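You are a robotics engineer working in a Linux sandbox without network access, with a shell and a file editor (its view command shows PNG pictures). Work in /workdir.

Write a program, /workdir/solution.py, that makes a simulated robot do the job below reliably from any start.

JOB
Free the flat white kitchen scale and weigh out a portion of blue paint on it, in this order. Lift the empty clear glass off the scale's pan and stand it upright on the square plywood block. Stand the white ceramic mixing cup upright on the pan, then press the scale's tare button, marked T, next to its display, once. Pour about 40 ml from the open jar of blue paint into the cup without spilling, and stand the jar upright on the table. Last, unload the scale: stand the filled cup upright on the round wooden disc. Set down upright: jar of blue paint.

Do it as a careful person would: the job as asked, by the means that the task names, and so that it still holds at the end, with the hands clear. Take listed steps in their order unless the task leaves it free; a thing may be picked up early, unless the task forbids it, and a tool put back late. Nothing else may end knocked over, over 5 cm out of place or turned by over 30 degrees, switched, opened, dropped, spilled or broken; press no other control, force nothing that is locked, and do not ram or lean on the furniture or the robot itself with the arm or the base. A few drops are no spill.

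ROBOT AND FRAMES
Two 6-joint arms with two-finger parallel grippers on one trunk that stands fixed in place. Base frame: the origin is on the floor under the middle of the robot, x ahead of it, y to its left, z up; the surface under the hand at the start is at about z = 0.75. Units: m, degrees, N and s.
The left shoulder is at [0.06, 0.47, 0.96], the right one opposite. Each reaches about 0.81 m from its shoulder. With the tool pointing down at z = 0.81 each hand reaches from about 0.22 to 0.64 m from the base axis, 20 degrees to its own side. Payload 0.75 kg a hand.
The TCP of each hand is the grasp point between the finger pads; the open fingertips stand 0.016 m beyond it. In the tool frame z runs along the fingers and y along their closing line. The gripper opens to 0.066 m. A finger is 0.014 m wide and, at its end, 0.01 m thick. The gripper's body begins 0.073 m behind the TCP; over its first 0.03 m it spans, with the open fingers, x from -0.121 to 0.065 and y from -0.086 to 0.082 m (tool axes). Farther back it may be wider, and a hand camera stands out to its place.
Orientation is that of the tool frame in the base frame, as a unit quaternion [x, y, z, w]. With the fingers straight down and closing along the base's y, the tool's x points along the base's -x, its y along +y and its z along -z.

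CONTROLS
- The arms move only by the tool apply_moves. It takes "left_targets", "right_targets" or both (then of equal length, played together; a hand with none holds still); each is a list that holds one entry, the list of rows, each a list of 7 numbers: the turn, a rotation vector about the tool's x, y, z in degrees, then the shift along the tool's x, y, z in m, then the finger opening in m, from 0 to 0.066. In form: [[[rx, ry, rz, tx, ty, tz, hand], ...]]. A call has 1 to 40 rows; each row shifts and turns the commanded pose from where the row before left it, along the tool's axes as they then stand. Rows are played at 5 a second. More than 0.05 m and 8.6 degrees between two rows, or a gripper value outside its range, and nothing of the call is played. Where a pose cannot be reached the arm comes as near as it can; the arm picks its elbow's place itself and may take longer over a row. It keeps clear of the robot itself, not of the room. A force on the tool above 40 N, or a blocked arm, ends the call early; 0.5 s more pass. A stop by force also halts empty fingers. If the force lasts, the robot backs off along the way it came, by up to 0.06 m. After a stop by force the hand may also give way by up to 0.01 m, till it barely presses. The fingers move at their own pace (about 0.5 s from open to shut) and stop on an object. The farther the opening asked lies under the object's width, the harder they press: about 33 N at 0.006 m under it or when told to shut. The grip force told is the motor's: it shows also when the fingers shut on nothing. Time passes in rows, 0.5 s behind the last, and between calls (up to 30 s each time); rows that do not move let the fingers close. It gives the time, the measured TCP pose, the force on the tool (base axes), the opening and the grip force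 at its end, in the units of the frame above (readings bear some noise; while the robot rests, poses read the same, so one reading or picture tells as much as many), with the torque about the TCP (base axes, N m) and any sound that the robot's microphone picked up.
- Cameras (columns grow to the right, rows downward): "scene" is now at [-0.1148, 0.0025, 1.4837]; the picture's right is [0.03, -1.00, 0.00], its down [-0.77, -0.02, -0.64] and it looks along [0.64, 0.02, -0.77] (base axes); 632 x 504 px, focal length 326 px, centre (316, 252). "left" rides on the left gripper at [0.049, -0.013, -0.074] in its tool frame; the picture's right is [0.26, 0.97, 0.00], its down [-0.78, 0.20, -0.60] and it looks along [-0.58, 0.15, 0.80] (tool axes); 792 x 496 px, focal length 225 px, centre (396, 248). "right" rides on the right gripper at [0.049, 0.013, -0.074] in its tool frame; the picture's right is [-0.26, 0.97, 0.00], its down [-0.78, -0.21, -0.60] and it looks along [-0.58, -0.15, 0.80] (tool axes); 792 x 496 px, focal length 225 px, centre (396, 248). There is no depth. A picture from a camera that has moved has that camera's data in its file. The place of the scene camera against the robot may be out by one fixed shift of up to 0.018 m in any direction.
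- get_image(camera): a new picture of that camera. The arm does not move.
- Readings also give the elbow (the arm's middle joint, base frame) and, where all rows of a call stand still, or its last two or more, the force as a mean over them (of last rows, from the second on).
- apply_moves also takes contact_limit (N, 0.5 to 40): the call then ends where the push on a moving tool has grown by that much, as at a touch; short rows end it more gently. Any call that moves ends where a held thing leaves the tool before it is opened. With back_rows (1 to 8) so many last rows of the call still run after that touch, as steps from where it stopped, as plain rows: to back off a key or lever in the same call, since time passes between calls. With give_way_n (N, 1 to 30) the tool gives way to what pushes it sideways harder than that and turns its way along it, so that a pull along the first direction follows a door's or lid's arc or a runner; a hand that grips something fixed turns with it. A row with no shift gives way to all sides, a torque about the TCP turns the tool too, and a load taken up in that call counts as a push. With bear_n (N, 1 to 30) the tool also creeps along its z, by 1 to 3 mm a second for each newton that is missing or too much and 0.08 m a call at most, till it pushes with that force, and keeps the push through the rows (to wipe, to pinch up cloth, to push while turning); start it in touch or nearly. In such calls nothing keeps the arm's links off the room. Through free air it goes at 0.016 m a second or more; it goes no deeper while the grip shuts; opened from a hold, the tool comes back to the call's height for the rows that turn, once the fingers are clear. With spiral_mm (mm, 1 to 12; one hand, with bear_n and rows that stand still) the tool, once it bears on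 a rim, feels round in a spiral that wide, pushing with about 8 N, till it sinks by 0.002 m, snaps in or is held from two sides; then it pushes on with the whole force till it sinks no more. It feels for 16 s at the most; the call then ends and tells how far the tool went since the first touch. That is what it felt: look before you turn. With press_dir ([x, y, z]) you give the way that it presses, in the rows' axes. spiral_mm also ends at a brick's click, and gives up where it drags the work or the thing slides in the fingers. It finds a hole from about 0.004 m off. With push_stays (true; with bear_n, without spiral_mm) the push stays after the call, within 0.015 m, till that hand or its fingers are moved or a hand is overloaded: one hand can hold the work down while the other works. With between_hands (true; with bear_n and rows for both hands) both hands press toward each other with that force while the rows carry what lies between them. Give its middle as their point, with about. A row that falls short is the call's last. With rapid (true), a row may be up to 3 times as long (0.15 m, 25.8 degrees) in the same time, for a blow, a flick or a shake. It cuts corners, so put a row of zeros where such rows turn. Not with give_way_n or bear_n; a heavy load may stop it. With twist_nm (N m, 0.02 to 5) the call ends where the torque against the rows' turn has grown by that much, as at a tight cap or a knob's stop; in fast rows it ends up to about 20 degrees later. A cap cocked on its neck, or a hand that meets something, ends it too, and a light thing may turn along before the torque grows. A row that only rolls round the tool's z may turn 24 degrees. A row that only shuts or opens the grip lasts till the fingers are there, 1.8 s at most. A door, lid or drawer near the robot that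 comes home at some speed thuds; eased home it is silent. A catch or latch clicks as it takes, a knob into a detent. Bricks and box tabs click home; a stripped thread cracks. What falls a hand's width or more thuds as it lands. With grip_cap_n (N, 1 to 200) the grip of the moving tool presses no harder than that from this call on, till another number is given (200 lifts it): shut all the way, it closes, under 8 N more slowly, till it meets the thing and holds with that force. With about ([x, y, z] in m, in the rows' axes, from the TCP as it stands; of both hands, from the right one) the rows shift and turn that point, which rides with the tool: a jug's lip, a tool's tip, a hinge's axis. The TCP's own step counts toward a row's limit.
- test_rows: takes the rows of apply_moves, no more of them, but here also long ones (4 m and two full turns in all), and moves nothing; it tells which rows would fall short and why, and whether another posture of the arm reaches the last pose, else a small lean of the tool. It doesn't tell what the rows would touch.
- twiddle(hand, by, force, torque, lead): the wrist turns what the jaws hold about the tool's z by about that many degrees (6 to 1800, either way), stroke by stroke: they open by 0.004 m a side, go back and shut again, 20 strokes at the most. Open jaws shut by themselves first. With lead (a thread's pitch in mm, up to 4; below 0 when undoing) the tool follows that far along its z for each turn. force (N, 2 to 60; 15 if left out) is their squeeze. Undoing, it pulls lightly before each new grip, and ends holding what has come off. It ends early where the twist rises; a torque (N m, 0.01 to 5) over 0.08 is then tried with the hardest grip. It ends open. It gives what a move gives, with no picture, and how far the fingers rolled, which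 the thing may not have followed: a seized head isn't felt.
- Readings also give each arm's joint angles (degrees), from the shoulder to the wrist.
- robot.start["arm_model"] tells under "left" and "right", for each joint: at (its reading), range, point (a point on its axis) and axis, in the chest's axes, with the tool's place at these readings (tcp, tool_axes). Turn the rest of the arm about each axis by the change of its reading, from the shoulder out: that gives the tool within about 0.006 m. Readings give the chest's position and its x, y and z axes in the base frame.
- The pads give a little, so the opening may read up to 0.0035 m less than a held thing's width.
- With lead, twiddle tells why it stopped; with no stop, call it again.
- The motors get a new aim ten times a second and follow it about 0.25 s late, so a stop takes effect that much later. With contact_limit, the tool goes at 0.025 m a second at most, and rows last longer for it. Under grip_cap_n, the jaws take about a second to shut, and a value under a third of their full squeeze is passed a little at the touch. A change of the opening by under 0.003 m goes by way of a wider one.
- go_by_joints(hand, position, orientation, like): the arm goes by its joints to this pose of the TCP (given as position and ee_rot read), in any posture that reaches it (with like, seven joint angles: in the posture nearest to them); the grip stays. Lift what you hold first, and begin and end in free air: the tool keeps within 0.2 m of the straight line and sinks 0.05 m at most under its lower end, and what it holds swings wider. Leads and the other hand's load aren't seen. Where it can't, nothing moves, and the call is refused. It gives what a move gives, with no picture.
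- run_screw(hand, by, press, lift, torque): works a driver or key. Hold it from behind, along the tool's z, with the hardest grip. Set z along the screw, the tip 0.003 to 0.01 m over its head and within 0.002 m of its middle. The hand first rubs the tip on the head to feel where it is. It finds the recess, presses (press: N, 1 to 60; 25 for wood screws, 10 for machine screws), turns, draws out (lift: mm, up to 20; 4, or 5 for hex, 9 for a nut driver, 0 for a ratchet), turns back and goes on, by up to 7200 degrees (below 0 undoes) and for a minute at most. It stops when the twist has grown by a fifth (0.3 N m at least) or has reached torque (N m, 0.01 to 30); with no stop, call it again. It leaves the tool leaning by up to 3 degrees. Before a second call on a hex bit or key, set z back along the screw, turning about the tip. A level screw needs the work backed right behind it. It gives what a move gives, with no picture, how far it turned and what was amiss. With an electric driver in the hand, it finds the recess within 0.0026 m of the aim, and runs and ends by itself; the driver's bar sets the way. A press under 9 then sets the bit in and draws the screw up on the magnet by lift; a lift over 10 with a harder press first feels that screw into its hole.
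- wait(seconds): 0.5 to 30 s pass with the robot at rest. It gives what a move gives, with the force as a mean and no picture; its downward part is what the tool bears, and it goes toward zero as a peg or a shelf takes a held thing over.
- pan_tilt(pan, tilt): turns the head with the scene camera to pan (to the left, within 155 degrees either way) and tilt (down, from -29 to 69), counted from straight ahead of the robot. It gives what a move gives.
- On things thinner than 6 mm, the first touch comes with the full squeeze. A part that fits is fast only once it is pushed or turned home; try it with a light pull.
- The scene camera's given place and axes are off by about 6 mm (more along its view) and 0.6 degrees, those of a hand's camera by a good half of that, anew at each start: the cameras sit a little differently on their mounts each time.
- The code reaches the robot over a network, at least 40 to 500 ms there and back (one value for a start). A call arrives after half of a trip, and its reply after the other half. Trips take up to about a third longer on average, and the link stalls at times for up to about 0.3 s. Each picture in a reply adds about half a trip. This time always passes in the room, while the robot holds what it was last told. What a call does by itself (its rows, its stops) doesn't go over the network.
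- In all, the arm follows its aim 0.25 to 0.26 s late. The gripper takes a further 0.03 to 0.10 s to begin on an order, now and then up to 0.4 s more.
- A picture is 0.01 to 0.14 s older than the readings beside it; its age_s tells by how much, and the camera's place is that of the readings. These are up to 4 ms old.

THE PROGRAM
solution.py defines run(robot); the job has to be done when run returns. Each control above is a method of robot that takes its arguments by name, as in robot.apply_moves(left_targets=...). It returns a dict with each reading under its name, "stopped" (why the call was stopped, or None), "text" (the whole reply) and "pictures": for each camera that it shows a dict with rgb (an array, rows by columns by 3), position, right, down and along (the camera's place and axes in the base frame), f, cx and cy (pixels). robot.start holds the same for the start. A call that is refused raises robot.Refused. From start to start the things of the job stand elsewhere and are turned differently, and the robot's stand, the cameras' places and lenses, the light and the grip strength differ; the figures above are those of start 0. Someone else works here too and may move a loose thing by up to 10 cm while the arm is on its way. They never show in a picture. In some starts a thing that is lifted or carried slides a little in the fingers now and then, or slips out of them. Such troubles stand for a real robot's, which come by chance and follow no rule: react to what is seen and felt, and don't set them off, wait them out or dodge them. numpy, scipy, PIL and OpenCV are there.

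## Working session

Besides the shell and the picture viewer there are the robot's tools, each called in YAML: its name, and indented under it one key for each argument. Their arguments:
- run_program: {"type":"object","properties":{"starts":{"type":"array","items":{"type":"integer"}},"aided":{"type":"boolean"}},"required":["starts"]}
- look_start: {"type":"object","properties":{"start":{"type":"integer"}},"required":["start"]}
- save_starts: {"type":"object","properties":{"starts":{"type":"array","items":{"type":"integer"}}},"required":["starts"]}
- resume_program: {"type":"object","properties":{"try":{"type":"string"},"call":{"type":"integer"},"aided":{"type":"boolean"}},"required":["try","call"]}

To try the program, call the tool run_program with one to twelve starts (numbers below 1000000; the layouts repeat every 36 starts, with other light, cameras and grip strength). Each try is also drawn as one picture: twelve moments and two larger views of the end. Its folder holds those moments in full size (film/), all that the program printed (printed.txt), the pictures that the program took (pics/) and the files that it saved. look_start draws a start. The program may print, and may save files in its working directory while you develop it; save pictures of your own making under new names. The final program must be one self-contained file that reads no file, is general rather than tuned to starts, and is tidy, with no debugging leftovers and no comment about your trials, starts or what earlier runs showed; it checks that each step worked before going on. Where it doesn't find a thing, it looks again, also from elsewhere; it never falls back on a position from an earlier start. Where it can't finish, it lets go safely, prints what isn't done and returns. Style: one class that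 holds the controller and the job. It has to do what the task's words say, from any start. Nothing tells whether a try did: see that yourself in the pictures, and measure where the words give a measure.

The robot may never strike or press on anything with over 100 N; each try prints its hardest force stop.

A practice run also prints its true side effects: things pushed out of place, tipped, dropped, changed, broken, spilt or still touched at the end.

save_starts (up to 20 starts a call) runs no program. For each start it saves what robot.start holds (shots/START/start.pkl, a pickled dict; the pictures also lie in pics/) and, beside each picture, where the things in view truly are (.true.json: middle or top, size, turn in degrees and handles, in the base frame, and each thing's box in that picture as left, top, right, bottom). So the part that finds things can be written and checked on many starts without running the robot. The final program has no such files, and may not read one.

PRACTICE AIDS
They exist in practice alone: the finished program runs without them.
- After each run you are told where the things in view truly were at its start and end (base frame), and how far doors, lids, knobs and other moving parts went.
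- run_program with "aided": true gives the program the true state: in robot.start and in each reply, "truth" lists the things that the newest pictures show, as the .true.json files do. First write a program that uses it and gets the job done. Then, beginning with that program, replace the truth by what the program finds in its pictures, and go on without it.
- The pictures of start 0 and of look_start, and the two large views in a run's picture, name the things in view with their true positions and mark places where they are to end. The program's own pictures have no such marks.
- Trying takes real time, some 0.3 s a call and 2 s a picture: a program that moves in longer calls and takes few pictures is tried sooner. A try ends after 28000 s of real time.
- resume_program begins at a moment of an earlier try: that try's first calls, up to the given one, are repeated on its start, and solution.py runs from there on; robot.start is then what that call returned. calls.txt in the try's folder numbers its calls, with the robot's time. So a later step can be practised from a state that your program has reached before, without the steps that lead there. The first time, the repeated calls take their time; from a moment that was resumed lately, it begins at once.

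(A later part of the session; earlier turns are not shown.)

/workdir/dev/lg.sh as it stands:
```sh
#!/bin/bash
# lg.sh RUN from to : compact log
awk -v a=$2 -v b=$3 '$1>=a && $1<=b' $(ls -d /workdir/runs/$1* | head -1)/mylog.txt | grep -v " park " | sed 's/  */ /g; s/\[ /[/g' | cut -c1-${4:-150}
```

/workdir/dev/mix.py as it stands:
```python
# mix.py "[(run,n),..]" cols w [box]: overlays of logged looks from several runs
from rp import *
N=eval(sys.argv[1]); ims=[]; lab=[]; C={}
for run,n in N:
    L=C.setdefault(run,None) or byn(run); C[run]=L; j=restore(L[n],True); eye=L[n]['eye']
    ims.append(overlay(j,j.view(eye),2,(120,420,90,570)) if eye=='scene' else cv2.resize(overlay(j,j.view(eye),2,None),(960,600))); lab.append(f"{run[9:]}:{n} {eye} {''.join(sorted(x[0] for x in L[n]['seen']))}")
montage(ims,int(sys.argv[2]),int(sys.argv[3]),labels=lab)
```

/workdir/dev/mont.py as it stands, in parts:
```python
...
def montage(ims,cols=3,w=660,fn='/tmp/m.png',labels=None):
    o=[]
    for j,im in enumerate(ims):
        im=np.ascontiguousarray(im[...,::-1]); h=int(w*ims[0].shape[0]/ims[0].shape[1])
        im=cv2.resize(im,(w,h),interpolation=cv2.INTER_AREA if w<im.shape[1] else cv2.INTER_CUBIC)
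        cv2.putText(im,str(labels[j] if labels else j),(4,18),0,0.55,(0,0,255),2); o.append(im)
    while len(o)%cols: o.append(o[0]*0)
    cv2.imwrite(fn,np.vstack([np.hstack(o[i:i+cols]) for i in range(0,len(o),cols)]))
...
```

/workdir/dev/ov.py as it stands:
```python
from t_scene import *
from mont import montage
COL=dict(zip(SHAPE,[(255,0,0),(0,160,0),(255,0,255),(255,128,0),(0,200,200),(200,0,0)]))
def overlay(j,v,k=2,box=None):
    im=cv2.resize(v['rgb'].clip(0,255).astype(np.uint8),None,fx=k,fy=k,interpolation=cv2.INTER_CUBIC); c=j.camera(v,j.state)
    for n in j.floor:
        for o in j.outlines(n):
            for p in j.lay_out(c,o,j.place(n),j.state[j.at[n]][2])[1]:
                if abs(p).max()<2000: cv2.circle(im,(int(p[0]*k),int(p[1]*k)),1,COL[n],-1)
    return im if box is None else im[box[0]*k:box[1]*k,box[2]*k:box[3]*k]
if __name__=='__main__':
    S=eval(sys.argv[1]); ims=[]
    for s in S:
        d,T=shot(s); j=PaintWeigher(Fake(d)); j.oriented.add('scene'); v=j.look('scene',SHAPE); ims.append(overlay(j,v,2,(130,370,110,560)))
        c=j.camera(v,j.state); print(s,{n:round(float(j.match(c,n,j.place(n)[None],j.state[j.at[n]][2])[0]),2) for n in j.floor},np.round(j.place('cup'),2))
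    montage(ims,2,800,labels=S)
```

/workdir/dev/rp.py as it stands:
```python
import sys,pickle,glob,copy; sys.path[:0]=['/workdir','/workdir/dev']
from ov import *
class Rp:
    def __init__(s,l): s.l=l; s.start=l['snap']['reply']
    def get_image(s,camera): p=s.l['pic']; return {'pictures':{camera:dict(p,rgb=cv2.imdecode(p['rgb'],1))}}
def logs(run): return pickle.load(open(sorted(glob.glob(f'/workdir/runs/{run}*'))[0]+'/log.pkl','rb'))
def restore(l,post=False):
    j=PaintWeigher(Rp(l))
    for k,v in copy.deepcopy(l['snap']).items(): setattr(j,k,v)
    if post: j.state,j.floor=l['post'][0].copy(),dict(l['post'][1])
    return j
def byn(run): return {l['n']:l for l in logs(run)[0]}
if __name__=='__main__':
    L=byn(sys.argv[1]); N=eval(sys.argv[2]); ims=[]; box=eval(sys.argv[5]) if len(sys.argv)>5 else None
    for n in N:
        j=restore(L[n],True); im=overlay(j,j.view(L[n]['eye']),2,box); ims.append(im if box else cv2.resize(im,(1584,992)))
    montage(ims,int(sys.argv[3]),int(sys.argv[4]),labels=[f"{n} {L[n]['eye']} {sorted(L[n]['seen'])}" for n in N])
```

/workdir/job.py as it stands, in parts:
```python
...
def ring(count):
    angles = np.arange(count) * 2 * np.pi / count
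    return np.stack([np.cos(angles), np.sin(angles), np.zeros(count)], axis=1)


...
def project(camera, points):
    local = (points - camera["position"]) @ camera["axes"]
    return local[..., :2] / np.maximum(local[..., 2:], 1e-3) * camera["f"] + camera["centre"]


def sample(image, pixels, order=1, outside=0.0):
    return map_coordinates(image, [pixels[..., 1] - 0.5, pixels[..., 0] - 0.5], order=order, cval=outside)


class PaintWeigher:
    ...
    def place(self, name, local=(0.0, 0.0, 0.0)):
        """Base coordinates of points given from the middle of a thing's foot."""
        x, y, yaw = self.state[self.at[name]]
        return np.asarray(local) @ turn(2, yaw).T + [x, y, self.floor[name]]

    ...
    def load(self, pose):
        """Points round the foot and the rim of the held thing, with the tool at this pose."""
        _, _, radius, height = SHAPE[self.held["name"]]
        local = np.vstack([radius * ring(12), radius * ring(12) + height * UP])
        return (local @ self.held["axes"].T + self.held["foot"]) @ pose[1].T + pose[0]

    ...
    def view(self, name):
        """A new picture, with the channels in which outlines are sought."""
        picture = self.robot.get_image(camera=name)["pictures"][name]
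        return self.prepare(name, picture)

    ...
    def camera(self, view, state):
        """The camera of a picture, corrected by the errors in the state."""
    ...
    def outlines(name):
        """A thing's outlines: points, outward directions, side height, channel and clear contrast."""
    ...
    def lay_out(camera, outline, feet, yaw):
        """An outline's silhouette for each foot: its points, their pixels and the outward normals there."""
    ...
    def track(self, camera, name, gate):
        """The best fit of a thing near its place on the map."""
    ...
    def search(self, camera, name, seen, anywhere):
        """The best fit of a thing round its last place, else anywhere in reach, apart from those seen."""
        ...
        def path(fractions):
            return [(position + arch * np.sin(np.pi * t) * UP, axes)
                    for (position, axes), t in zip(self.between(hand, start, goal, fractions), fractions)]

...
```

View /tmp/m.png

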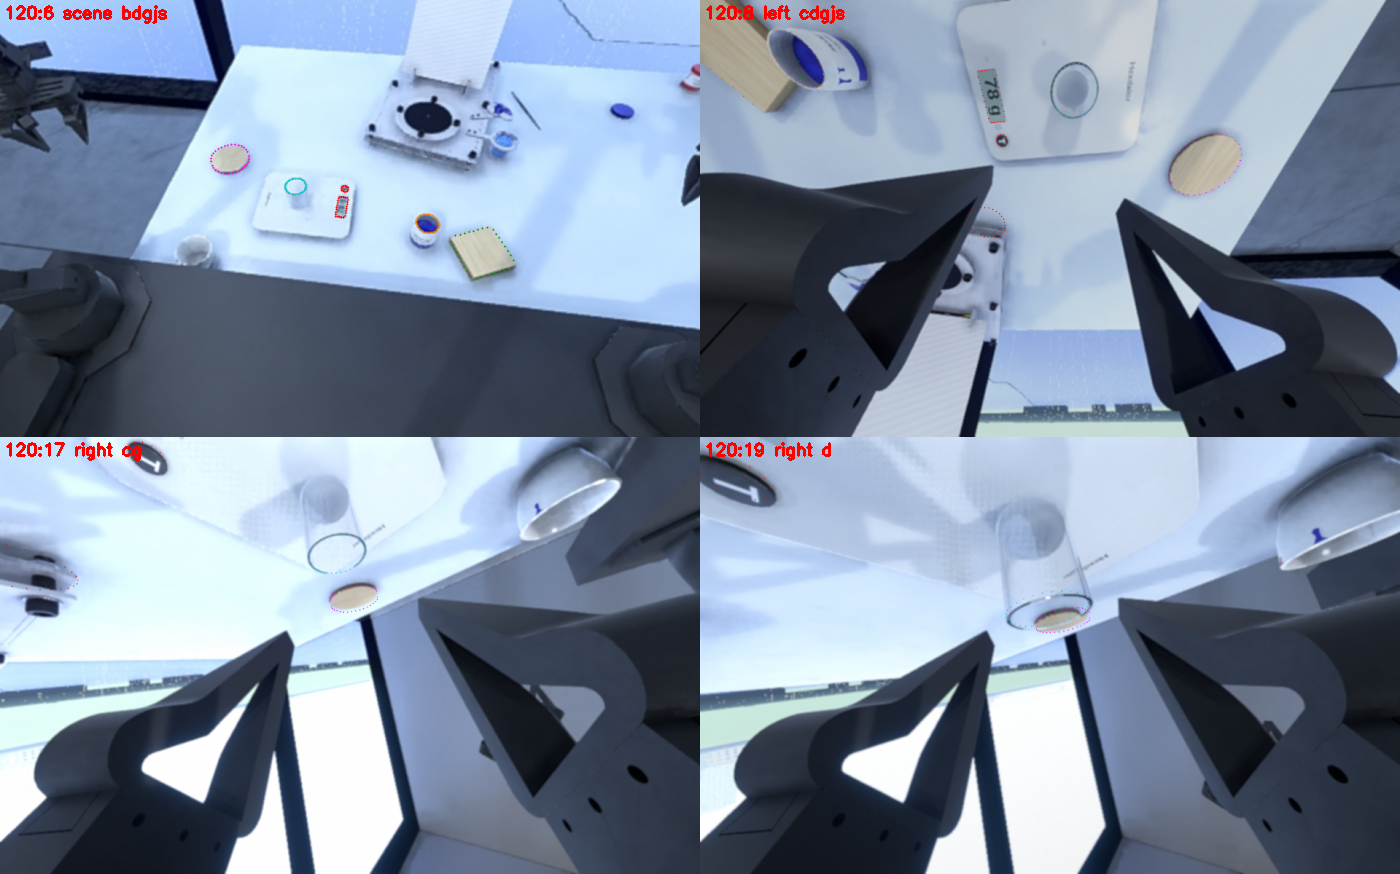

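```bash
cd /workdir; bash dev/lg.sh 016_start116 45 47 200 | grep look; bash dev/lg.sh 016_start122 36 47 170;  bash dev/lg.sh 016_start127 175 189 150; cd dev; OMP_NUM_THREADS=1 python mix.py "[('016_start116',45),('016_start116',47),('016_start116',24),('016_start127',180),('016_start122',39),('016_start122',41)]" 3 600
```

```text
 45 127 look left scale[-92.6 -138.3]e[-84.3 -143. ] jar[-0.2 0.1]e[7.9 -5.4] q [1. 0.1 0. -2.8 -2.4 -1.9]
 47 138 look left q [1. 0.1 0. -2.8 -2.4 -1.9]
 36 89 look left block[-0.5 0.7]e[-7.1 -0. ] glass[-0.3 2.8]e[-7.3 0.5] q [0. 0.2 -0.1 0.9 2.6 0.3]
 36 89 pick cup ('left', 0, -1) 18.783517603203848
 37 96 mv l 28 [280.3 356.1 913.1] lag [1.6 -2.1 -1.4] F [12.3 -7.5 -2.1] w 35.6 
 38 96 look left cup[0.8 -12.7]e[-3.5 -7.4] q [-0. 0.2 -0.1 0.9 2.5 0.3]
 39 99 TRUE cup moved [45. 39. 0.] tilt 0
 39 99 mv l 8 [255. 314.2 857.5] lag [3.3 -1.2 5.8] F [2.4 -0.7 6.8] w 35.6 
 40 99 TRUE cup moved [17. 15. 0.] tilt 0
 40 99 look left cup[17.2 8.7]e[-48.4 -52.7] q [-0. 0.2 -0.1 0.9 2.6 0.3]
 41 102 mv l 4 [271. 323.2 842.8] lag [-3.1 1.3 2.3] F [-9.3 7.3 3.3] w 35.6 
 42 103 mv l 2 [271.3 324.5 842.3] lag [-1.5 0.7 2.2] F [-8.3 7.8 -0.1] w 35.6 
 43 104 mv l 3 [269.2 325.6 819.8] lag [3.7 -4.4 6.5] F [2.4 -2.1 6.7] w 35.6 
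 44 105 mv l 3 [269. 329.7 797.7] lag [4.5 -3.4 5.3] F [2.4 -3.7 6.4] w 35.6 
 45 107 mv l 2 [268.7 330.7 796.5] lag [4.2 -2.4 4.1] F [-1.9 2.5 3.8] w 0.0 
 45 107 RAISE the fingers missed the cup
 45 107 recover
 45 107 release
 46 108 mv l 2 [268.5 330.8 796.4] lag [4. -2.3 4. ] F [0.6 0.7 2.8] w 36.1 
 47 111 mv l 10 [272.2 318.5 922.3] lag [-0.8 3.4 -6.2] F [0.3 0.7 -10.9] w 36.1 
 47 111 find scale block disc jar glass cup
175 350 mv l 3 [474.6 136.2 814.3] lag [-0.3 2.1 2.6] F [-13.3 9.3 3.7] w 36.1 
176 351 TRUE cup moved [4. -5. 1.] tilt 2
176 351 mv l 2 [475.2 133.5 815.1] lag [0.3 -0.6 3.4] F [-7.2 5.6 5.2] w 5.1 
177 353 mv l 7 [474.7 139.8 854.3] lag [-4.3 1.9 -17.9] F [-3.7 1.8 -8.6] w 2.3 cup off [-1.1 7.4 -24.2] tilt 8 
178 356 mv l 8 [464. 133.5 927.5] lag [0.3 2.8 -21.1] F [-0.3 -0.2 -10.6] w 2.1 cup off [-1. 7.4 -24.3] tilt 8 
178 356 put [674.9 257.4 759. ] 4.926126438802584 disc
179 360 mv l 18 [665.9 281.2 917.4] lag [-1.6 -3.4 -3.5] F [-29.3 9.5 -5.6] w 2.2 cup off [-3.2 8.2 -24.8] tilt 8 
180 360 look left disc[-0.9 0.2]e[7. -7.5] q [0.6 -0.1 -0.1 -3.1 -0.8 -0.4]
180 360 feel_down left 2.0 0.008
181 363 mv l 8 [668. 292.8 843.5] lag [-0. -3.6 2.4] F [5.1 -1.7 3.7] w 2.1 cup off [-3.8 7.7 -25. ] tilt 8 
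182 365 TRUE disc moved [1. -5. 0.] tilt 0
182 365 mv l 3 [668.3 296.1 825.1] lag [0.2 -2.3 3.8] F [-11.6 3.6 5.1] w 2.2 cup off [-3.3 4.2 -20.4] tilt 0 
183 366 mv l 3 [669.8 295.8 824.7] lag [1.7 -2.6 8.4] F [-5.5 2.1 7.3] w 2.2 cup off [-4. 4.4 -20. ] tilt 0 
184 367 TRUE disc moved [2. 0. 0.] tilt 0
184 367 mv l 3 [671.4 295.5 824.6] lag [3.3 -2.9 13.3] F [-3.1 1.8 11.3] w 2.2 cup off [-3.8 3.7 -19. ] tilt 1 
185 369 mv l 3 [672.9 295.8 823.9] lag [4.8 -2.6 17.6] F [-5.2 1.9 12.4] w 2.2 cup off [-4.5 3.3 -18.4] tilt 2 
185 369 release
186 370 TRUE cup moved [3. -12. 0.] tilt 3
186 370 TRUE disc moved [3. -12. 0.] tilt 0
186 370 mv l 2 [670.3 296.7 811.9] lag [2.2 -1.7 5.6] F [4.9 -1.6 5.6] w 36.4 
187 372 TRUE cup moved [1. 1. -1.] tilt 0
187 372 TRUE disc moved [0. 2. 0.] tilt 0
187 372 mv l 8 [664.2 298.4 860.5] lag [-1.5 -1.4 -24. ] F [22.2 -6. -4.7] w 36.3 
188 374 mv l 6 [662.4 281.1 925.7] lag [-0.8 0.2 -27.4] F [-1.1 1.1 -8.1] w 36.3 
189 374 look left cup[2.1 -14.4]e[3.1 -6.9] q [0.6 -0.1 -0.1 -3.1 -0.7 -0.4]
189 374 check
189 374 find glass cup jar block discTraceback (most recent call last):
  File "/workdir/dev/mix.py", line 5, in <module>
    L=C.setdefault(run,None) or byn(run); C[run]=L; j=restore(L[n],True); eye=L[n]['eye']
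                                                              ~^^^
KeyError: 39
```

View /tmp/m.png

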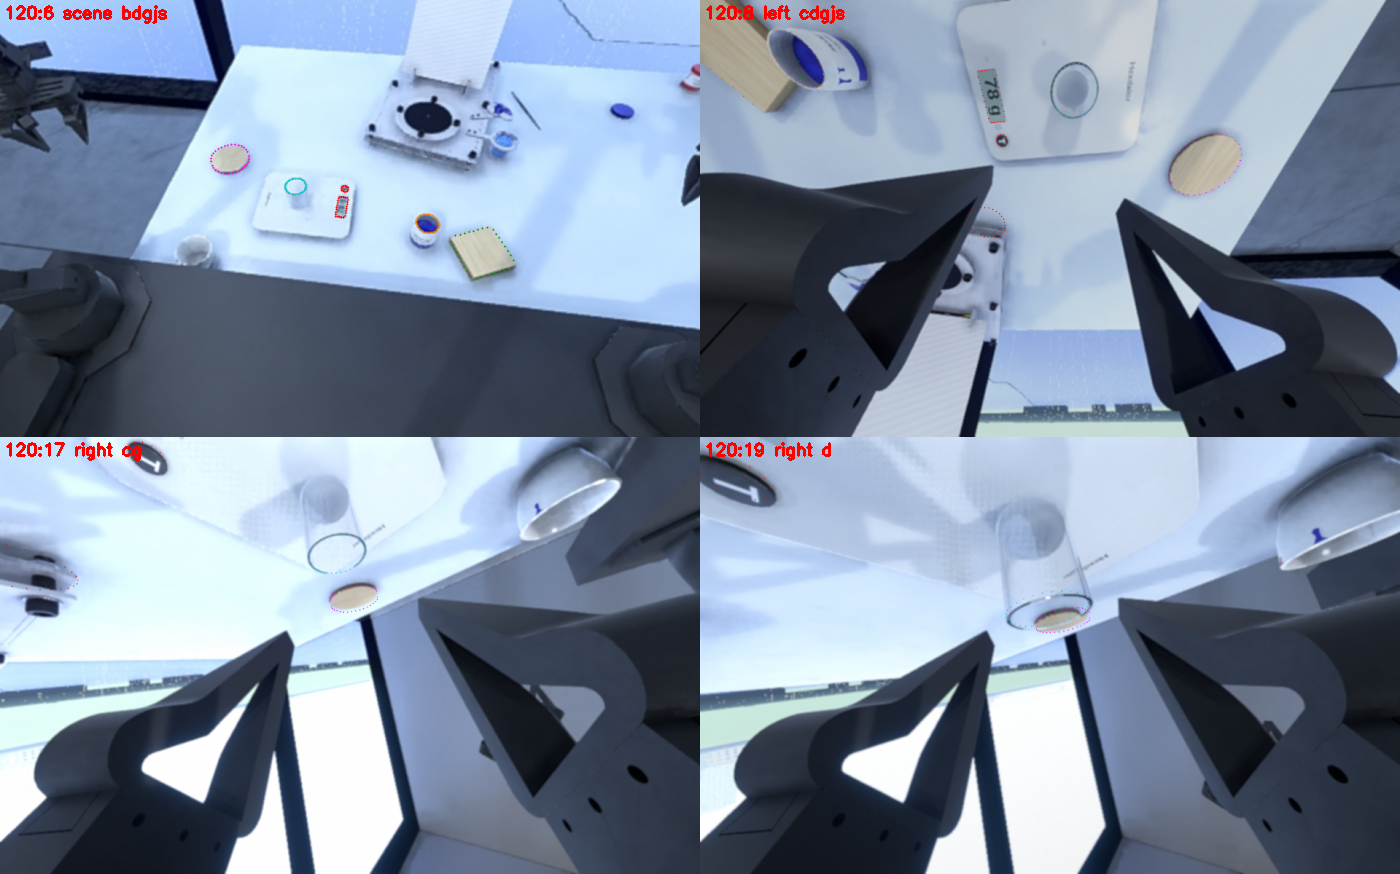

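```bash
cd /workdir/dev; rm -f /tmp/m.png; sed -i 's/^from rp import \*/from rp import *\nimport os; os.path.exists("\/tmp\/m.png") and os.remove("\/tmp\/m.png")/' mix.py; OMP_NUM_THREADS=1 python mix.py "[('016_start116',45),('016_start116',47),('016_start116',24),('016_start127',180),('016_start122',38),('016_start122',40)]" 3 560
```

```text
(no output)
```

View /tmp/m.png

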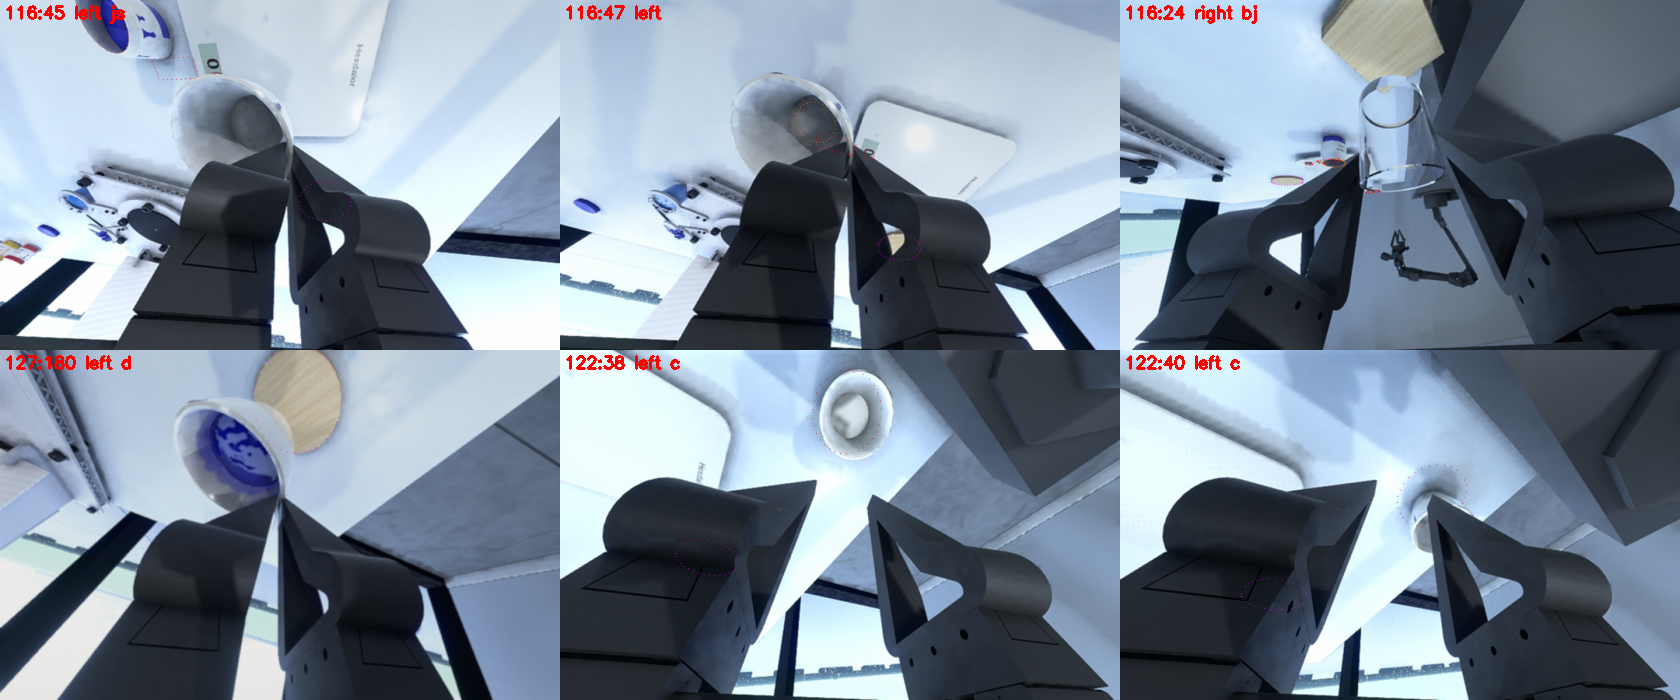

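```bash
cd /workdir/dev; cat > heldpics.py <<'EOF'
# collects all hand pictures taken with a load -> /workdir/dev/held.pkl
from rp import *
import os
H=[]
for d in sorted(glob.glob('/workdir/runs/01[56]_*')):
    run=os.path.basename(d); looks=pickle.load(open(d+'/log.pkl','rb'))[0]
    for l in looks:
        h=l['snap']['held']
        if h and h['hand']==l['eye']: H.append((run,l))
pickle.dump(H,open('/tmp/held.pkl','wb')); print(len(H))
EOF
OMP_NUM_THREADS=1 python heldpics.py; cat > /tmp/c.py <<'EOF'
import sys; sys.path[:0]=['/workdir/dev']
from rp import *
H=pickle.load(open('/tmp/held.pkl','rb')); done=set(); ims=[]; lab=[]
for run,l in H:
    h=l['snap']['held']; key=(h['name'],h['grip'][1],h['grip'][2])
    if key in done or key not in [('jar',20,1),('jar',38,1),('jar',45,1),('glass',10,1),('glass',20,1),('glass',45,1),('cup',0,1),('cup',0,-1),('cup',20,1)]: continue
    done.add(key); j=restore(l); im=cv2.imdecode(l['pic']['rgb'],1).copy(); im=cv2.resize(im,None,fx=2,fy=2)
    r,ht=SHAPE[h['name']][2:]
    for P in (r*ring(40),r*ring(40)+ht*UP):
        for u in project(j.lens[h['hand']],P@h['axes'].T+h['foot']): cv2.circle(im,tuple(int(x) for x in u*2),2,(255,0,0),-1)
    ims.append(im[:620,380:1200]); lab.append(f'{run[9:]}:{l["n"]} {key}')
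o=np.argsort([x.split(' ',1)[1] for x in lab]); montage([ims[i] for i in o],3,500,labels=[lab[i] for i in o])
EOF
rm -f /tmp/m.png; OMP_NUM_THREADS=1 python /tmp/c.py
```

```text
87
```

View /tmp/m.png

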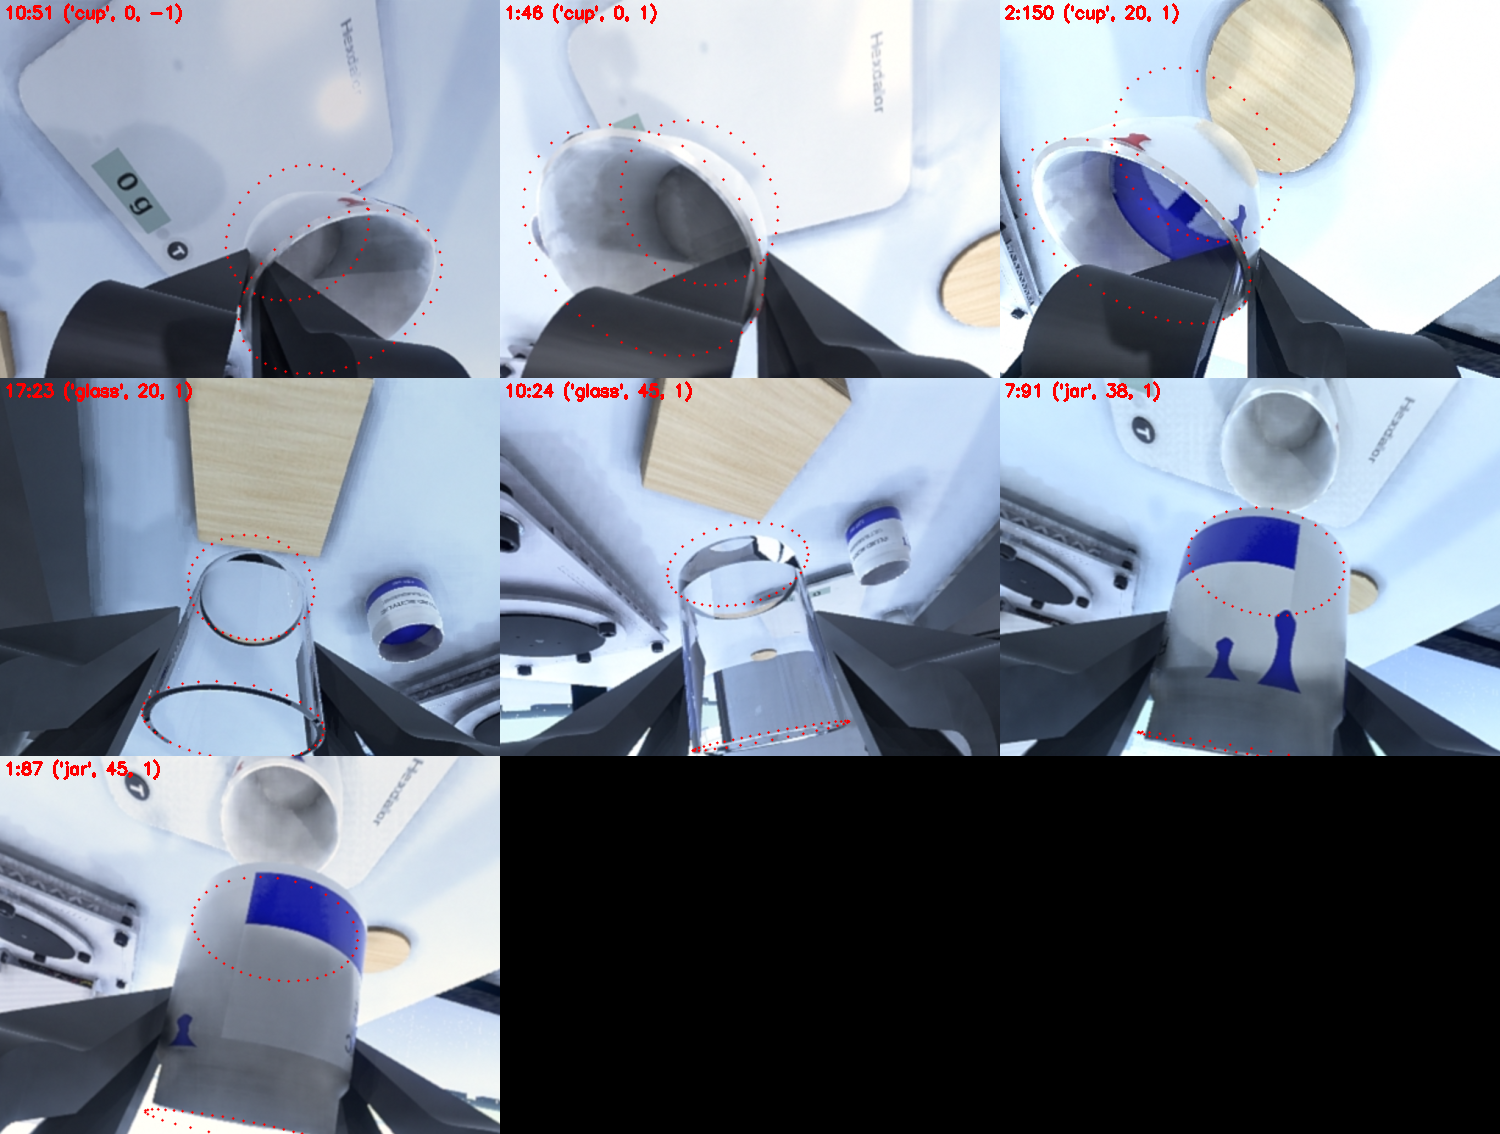

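```bash
cd /workdir; grep "off" runs/016_start116/mylog.txt | sed 's/  */ /g; s/\[ /[/g' | awk '{print}' | sed -E 's/^ ?([0-9]+) ([0-9]+) mv . ([0-9]+) \[[^ ]+ [^ ]+ ([^] ]+) ?\].* w ([0-9.]+) .* off \[([^]]*)\] tilt ([0-9]+).*/\1 t\2 z\4 w\5 [\6] \7/' | awk '$1>=89' | paste - - - ; grep -c . runs/016_start116/calls.txt; grep -i -E "sound|thud|left the|slid|slip" runs/016_start1{16,27}/calls.txt | head -5
```

```text
89 t231 z842.5 w3.0 [-6.4 2.4 -1.3] 4	90 t234 z909.2 w3.0 [-6.4 3. -1.1] 4	91 t241 z926.9 w2.5 [-5.6 3.3 -6.1] 7
93 t245 z844. w2.6 [-3.6 3.7 -4.3] 5	94 t246 z835.8 w2.5 [-3.4 4.5 -5.6] 6	95 t248 z827.8 w2.5 [-2.4 3.9 -5.5] 6
96 t250 z823.8 w2.5 [-3.5 4. -5.5] 6	97 t251 z820.4 w2.5 [-3.4 4.3 -5.1] 6	98 t253 z816.7 w2.5 [-2.9 4. -5.4] 6
99 t255 z814.4 w2.5 [-3.1 4. -5.1] 6	100 t256 z811.6 w2.5 [-3.1 4.2 -5.3] 6	101 t258 z810.3 w2.5 [-2.5 4.6 -5. ] 6
102 t259 z806.8 w2.5 [-2.2 4.3 -5.6] 6	103 t262 z908.1 w2.5 [-4.1 3.8 -5.4] 6	104 t269 z914.8 w2.5 [-4.8 2.3 -1.6] 6
106 t278 z927. w2.2 [-3. 1.9 -6.6] 8	108 t281 z843.2 w2.2 [-1.1 2.4 -5.7] 7	109 t282 z851.9 w2.2 [-1.2 2.4 -6.3] 7
110 t284 z837.2 w2.2 [-1.5 2.8 -6.3] 8	111 t286 z830.9 w2.2 [-1.4 2.9 -5.8] 8	112 t287 z825.7 w2.2 [-1.5 3.2 -5.7] 8
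113 t289 z820.3 w2.2 [-1.4 3.6 -5.3] 8	114 t291 z818.2 w2.2 [-1.1 3.3 -6.2] 8	115 t292 z814.9 w2.2 [-1. 2.8 -5.8] 8
116 t294 z811.8 w2.2 [-1.2 3.4 -5.7] 8	117 t295 z808.9 w2.2 [-1.4 3.3 -5.8] 8	118 t297 z805.9 w2.2 [-0.9 3.9 -5.8] 8
119 t300 z913.5 w2.2 [-2.8 2.6 -6.2] 8	120 t307 z914.5 w2.2 [-3.3 2. -2.3] 8	122 t311 z911.3 w2.2 [-2.6 2.2 -3.1] 8
123 t314 z832.8 w2.2 [-2.9 2.6 -2.1] 7	124 t316 z815.6 w2.2 [-2.5 1.8 -2.6] 7	125 t317 z810.5 w2.2 [-3.1 2. -2.5] 7
126 t319 z805.3 w2.2 [-2.9 2.7 -2.2] 7	127 t320 z802. w2.2 [-2.8 2.6 -1.8] 7	128 t322 z801.9 w2.2 [-2.8 1.7 -1.8] 7
146 t360 z843.4 w3.8 [-6.8 1.4 0. ] 3	147 t363 z912.2 w3.5 [-6.2 0.3 -1.8] 4	148 t370 z925.5 w2.3 [-7.4 -0.2 -6.2] 3
151 t383 z844.5 w2.3 [-6.6 0.8 -5.1] 4	152 t384 z849.5 w2.3 [-6.8 0. -5.1] 4	153 t385 z839.2 w2.3 [-6.9 1. -5.7] 4
154 t387 z830.6 w2.3 [-6.5 1.5 -5.9] 4	155 t389 z826.5 w2.3 [-6.2 1.1 -6. ] 4	156 t390 z823.2 w2.3 [-5.9 1.3 -5.7] 4
157 t392 z821.7 w2.3 [-6. 0.9 -6.2] 4	158 t394 z818. w2.3 [-5.7 1.7 -5.5] 4	159 t395 z813.6 w2.3 [-7. 1.4 -5.1] 4
160 t397 z810.9 w2.3 [-6.7 1.5 -5.4] 4	161 t398 z807.9 w2.3 [-6.6 1.7 -5.4] 4	162 t401 z912.2 w2.3 [-8.2 0.2 -5.5] 3
163 t408 z922.9 w2.3 [-5.1 0.5 -2.5] 7	165 t414 z914.2 w2.3 [-5.5 0.3 -2.7] 5	166 t416 z834.9 w1.9 [-3.4 1.8 -6.3] 7
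167 t418 z818.7 w1.9 [-3.3 1. -5.2] 8	168 t420 z812.9 w1.9 [-3.4 0.9 -5.4] 8	169 t421 z808.1 w1.9 [-3.5 1.2 -5.6] 8
170 t423 z807.6 w1.9 [-3.8 1.6 -5.1] 8		
179
```

```bash
cd /workdir; bash dev/lg.sh 016_start120 23 32 150; echo; grep -h " mv " runs/01[56]_*/mylog.txt | python -c "
import sys,re,numpy as np
F=[np.linalg.norm([float(x) for x in re.search(r'F \[([^\]]*)\]',l)[1].split()]) for l in sys.stdin]; F=np.array(F); print(len(F),[(t,int((F>t).sum())) for t in (25,30,33,36,39)])"; cat > /tmp/c.py <<'EOF'
import sys; sys.path[:0]=['/workdir/dev']
from rp import *
import os,collections
S=collections.defaultdict(list)
for d in sorted(glob.glob('/workdir/runs/01[56]_*'))[int(sys.argv[1])::2]:
    run=os.path.basename(d)
    if run.endswith(('120','116')): continue
    for l in pickle.load(open(d+'/log.pkl','rb'))[0]:
        if l['eye']!='scene' and len(l['wanted'])==1 and not l['anywhere']:
            n,=l['wanted']; j=restore(l,True)
            if n not in l['snap']['floor'] or n not in j.floor: continue
            v=j.view(l['eye']); c=j.camera(v,j.state); sc=j.track(c,n,0.006)[0]
            px=np.vstack([j.lay_out(c,o,j.place(n),j.state[j.at[n]][2])[1] for o in j.outlines(n)]); sh=(sample(c['hidden'],px,0,1)==0).mean()
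            mv=np.linalg.norm(j.place(n)[:2]-l['snap']['state'][j.at[n]][:2])*1000
            S[n+('+load' if j.held else '')].append((sc,sh,mv,run[9:],l['n']))
pickle.dump(dict(S),open(f'/tmp/S{sys.argv[1]}.pkl','wb'))
EOF
cd dev; export OMP_NUM_THREADS=1; python /tmp/c.py 0 & python /tmp/c.py 1; wait; python - <<'EOF'
import pickle,numpy as np
A,B=[pickle.load(open(f'/tmp/S{i}.pkl','rb')) for i in (0,1)]
for k in sorted({*A,*B}):
    R=A.get(k,[])+B.get(k,[]); R.sort(); X=np.array([r[:3] for r in R])
    print(k,len(R),'score',np.percentile(X[:,0],[5,25,50]).round(2),'shown',np.percentile(X[:,1],[5,50]).round(2),'shift',np.percentile(X[:,2],[50,90]).round(1),[f'{r[3]}:{r[4]} {r[0]:.2f}/{r[1]:.1f}' for r in R[:4]])
EOF
```

```text
 23 82 look right glass[-0. -0.6]e[3.1 -5.7] cup[-1.1 -0.6]e[356.7 -357.3] q [-1. -0.4 -0.4 0.3 3.3 -3.3]
 24 86 mv r 8 [387.2 153. 857.1] lag [1.1 -2.2 4.1] F [-12.7 -25.5 2.2] w 66.1 
 25 86 look right disc[11.6 10.5]e[14.9 9.4] glass[2. 4.3]e[5. -1.4] q [-1.1 -0.2 -0.5 0.3 2.7 -3.4]
 26 89 mv r 3 [388.8 162.8 845.1] lag [2.3 -0.5 3.4] F [-13.6 -26.6 2.3] w 66.1 
 27 90 mv r 3 [391.3 169. 823.2] lag [1.2 -1.5 3.1] F [-13.3 -28.8 5.2] w 66.1 
 28 92 mv r 3 [395.8 177.1 804.2] lag [1.7 0.4 3. ] F [-16.1 -30.3 4.5] w 66.1 
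 29 94 mv r 2 [396. 177.2 804.3] lag [1.9 0.5 3.1] F [-14.7 -28.4 3.6] w 47.4 
 30 96 mv r 7 [395.3 175.6 840. ] lag [-0.5 -3.1 -28.2] F [16.2 31.7 -6.5] w 47.4 glass off [-5.5 1.4 0.6] tilt 1 
 31 98 mv r 11 [394.9 175.1 847.5] lag [28.6 54.3 -99.3] F [-16.6 -31.2 1.2] w 47.4 glass off [-6. 0.9 -0.1] tilt 0 stopped in row 3 (right hand): the
 31 98 RAISE the right hand was stopped (stopped in row 3 (right hand): the force on the tool passed its limit at 40 N (the readings are from after th
 31 98 recover
 32 100 mv r 7 [382.4 152.1 913.8] lag [-0.3 0.5 -25.5] F [13.1 26.3 -3.9] w 47.4 glass off [-5. 0.8 -0.3] tilt 0 
 32 100 find scale block disc jar cup

2885 [(25, 258), (30, 76), (33, 26), (36, 5), (39, 0)]
block+load 21 score [0.82 0.87 0.89] shown [0.62 0.72] shift [ 2.2 10. ] ['122:24 0.77/0.8', '9:23 0.82/0.7', '1:23 0.83/0.8', '9:25 0.84/0.9']
cup 123 score [0.71 0.88 0.98] shown [0.84 1.  ] shift [ 2.  13.3] ['128:95 0.54/0.9', '128:72 0.58/0.8', '5:42 0.62/1.0', '128:74 0.64/0.8']
cup+load 20 score [0.67 0.82 0.91] shown [0.59 0.73] shift [ 2.2 15.5] ['128:123 0.59/0.6', '2:88 0.67/0.9', '126:97 0.68/0.5', '122:103 0.79/0.7']
disc+load 19 score [0.68 0.79 0.89] shown [0.47 0.62] shift [4.  8.1] ['3:163 0.67/0.5', '127:180 0.68/0.5', '2:150 0.71/0.5', '126:162 0.73/0.5']
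glass 77 score [0.53 0.74 0.96] shown [1. 1.] shift [1.2 3. ] ['121:39 0.00/1.0', '119:18 0.01/1.0', '128:15 0.01/1.0', '3:16 0.35/1.0']
jar 68 score [0.98 1.   1.  ] shown [1. 1.] shift [0.6 2.8] ['5:79 0.92/1.0', '5:86 0.93/1.0', '5:135 0.97/1.0', '2:136 0.98/1.0']
scale 40 score [0.88 0.97 1.  ] shown [0.68 0.98] shift [0.5 1.1] ['121:97 0.81/0.6', '123:65 0.83/0.7', '10:68 0.88/0.7', '3:75 0.90/0.7']
scale+load 20 score [0. 0. 0.] shown [0. 0.] shift [0.4 1.3] ['121:79 0.00/0.0', '17:47 0.00/0.0', '6:73 0.00/0.0', '5:52 0.00/0.0']
```

```bash
cd /workdir; bash dev/lg.sh 016_start124 38 47 140; bash dev/lg.sh 016_start122 68 74 140; cd dev;  OMP_NUM_THREADS=1 python mix.py "[('016_start124',42),('016_start130',43),('016_start119',52)]" 3 560
```

```text
 38 104 mv r 27 [301.6 -503.4 1017.4] lag [-2. 1.1 -8.9] F [1.3 1.7 -10.4] w 65.9 
 39 107 mv l 11 [315.4 360.3 912. ] lag [2.8 -0.7 6.8] F [2.6 0.8 7.3] w 36.3 
 40 107 look left disc[0.5 -0.9]e[9.8 5.2] cup[-0.1 -1.7]e[1.9 4.4] q [1.1 -0.3 0.1 -0.3 0.8 0.5]
 41 110 mv l 8 [288.9 392.8 853.5] lag [3.5 -2.1 6.3] F [1.7 -1.8 7.1] w 36.3 
 42 110 look left disc[1. 0.2]e[10.8 5.5] cup[-5.9 13.3]e[-4. 17.7] q [1.1 -0.3 0.2 -0.2 0.7 0.4]
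 43 112 mv l 3 [284.3 406.8 842.7] lag [4.3 -2.4 6. ] F [1.6 -0.7 7.7] w 36.3 
 44 113 mv l 3 [283.3 405.6 819. ] lag [5.3 -0.9 6. ] F [2. -0.1 8.2] w 36.3 
 45 114 mv l 3 [282.4 403.3 798.4] lag [6.1 -1.7 5.6] F [2.7 1.4 7.7] w 36.3 
 46 116 TRUE cup moved [-3. 10. 0.] tilt 0
 46 116 mv l 2 [280.9 401.2 798.3] lag [4.6 -3.8 5.5] F [-1.1 -0.3 12.6] w 2.7 
 47 118 mv l 7 [279. 405. 842.9] lag [-4.6 -1. -4. ] F [0.1 -0.6 -12.8] w 2.4 cup off [2.3 -3.4 -1.8] tilt 2 
 68 151 mv l 3 [425.1 188.2 822.9] lag [1.3 -0.5 3.9] F [2.5 -1.2 6.6] w 2.1 cup off [4.5 0.7 -4.4] tilt 4 
 69 153 mv l 3 [426. 188.3 822.4] lag [2.2 -0.4 6.4] F [3.9 -1.1 7.2] w 2.1 cup off [3.5 0.6 -4.8] tilt 3 
 70 154 mv l 3 [426.7 188. 821.8] lag [2.9 -0.7 8.8] F [4.3 -1.6 10.8] w 2.2 cup off [3.7 0. -4. ] tilt 2 
 70 154 release
 71 155 TRUE cup moved [-12. -11. -1.] tilt 0
 71 155 mv l 2 [425.8 188.6 818.8] lag [2. -0.1 5.8] F [3.9 -1.5 6.5] w 36.4 
 72 158 mv l 7 [428.3 192.6 860.7] lag [-5.5 2.7 -17.3] F [-1.8 1.4 -9.9] w 36.4 
 73 160 mv l 7 [440.2 150.3 926.8] lag [-0.9 3.1 1.1] F [-16.8 12.2 -4.5] w 36.4 
 74 160 look left scale[-0.2 -0. ]e[-1.1 -1. ] disc[-0.2 0.4]e[2. -0.1] jar[-0.2 0. ]e[-4.2 -1.7] cup[6.5 -10.5]e[15. 0.4] q [0. 0.3 -0.4 0.
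 74 160 tare
```

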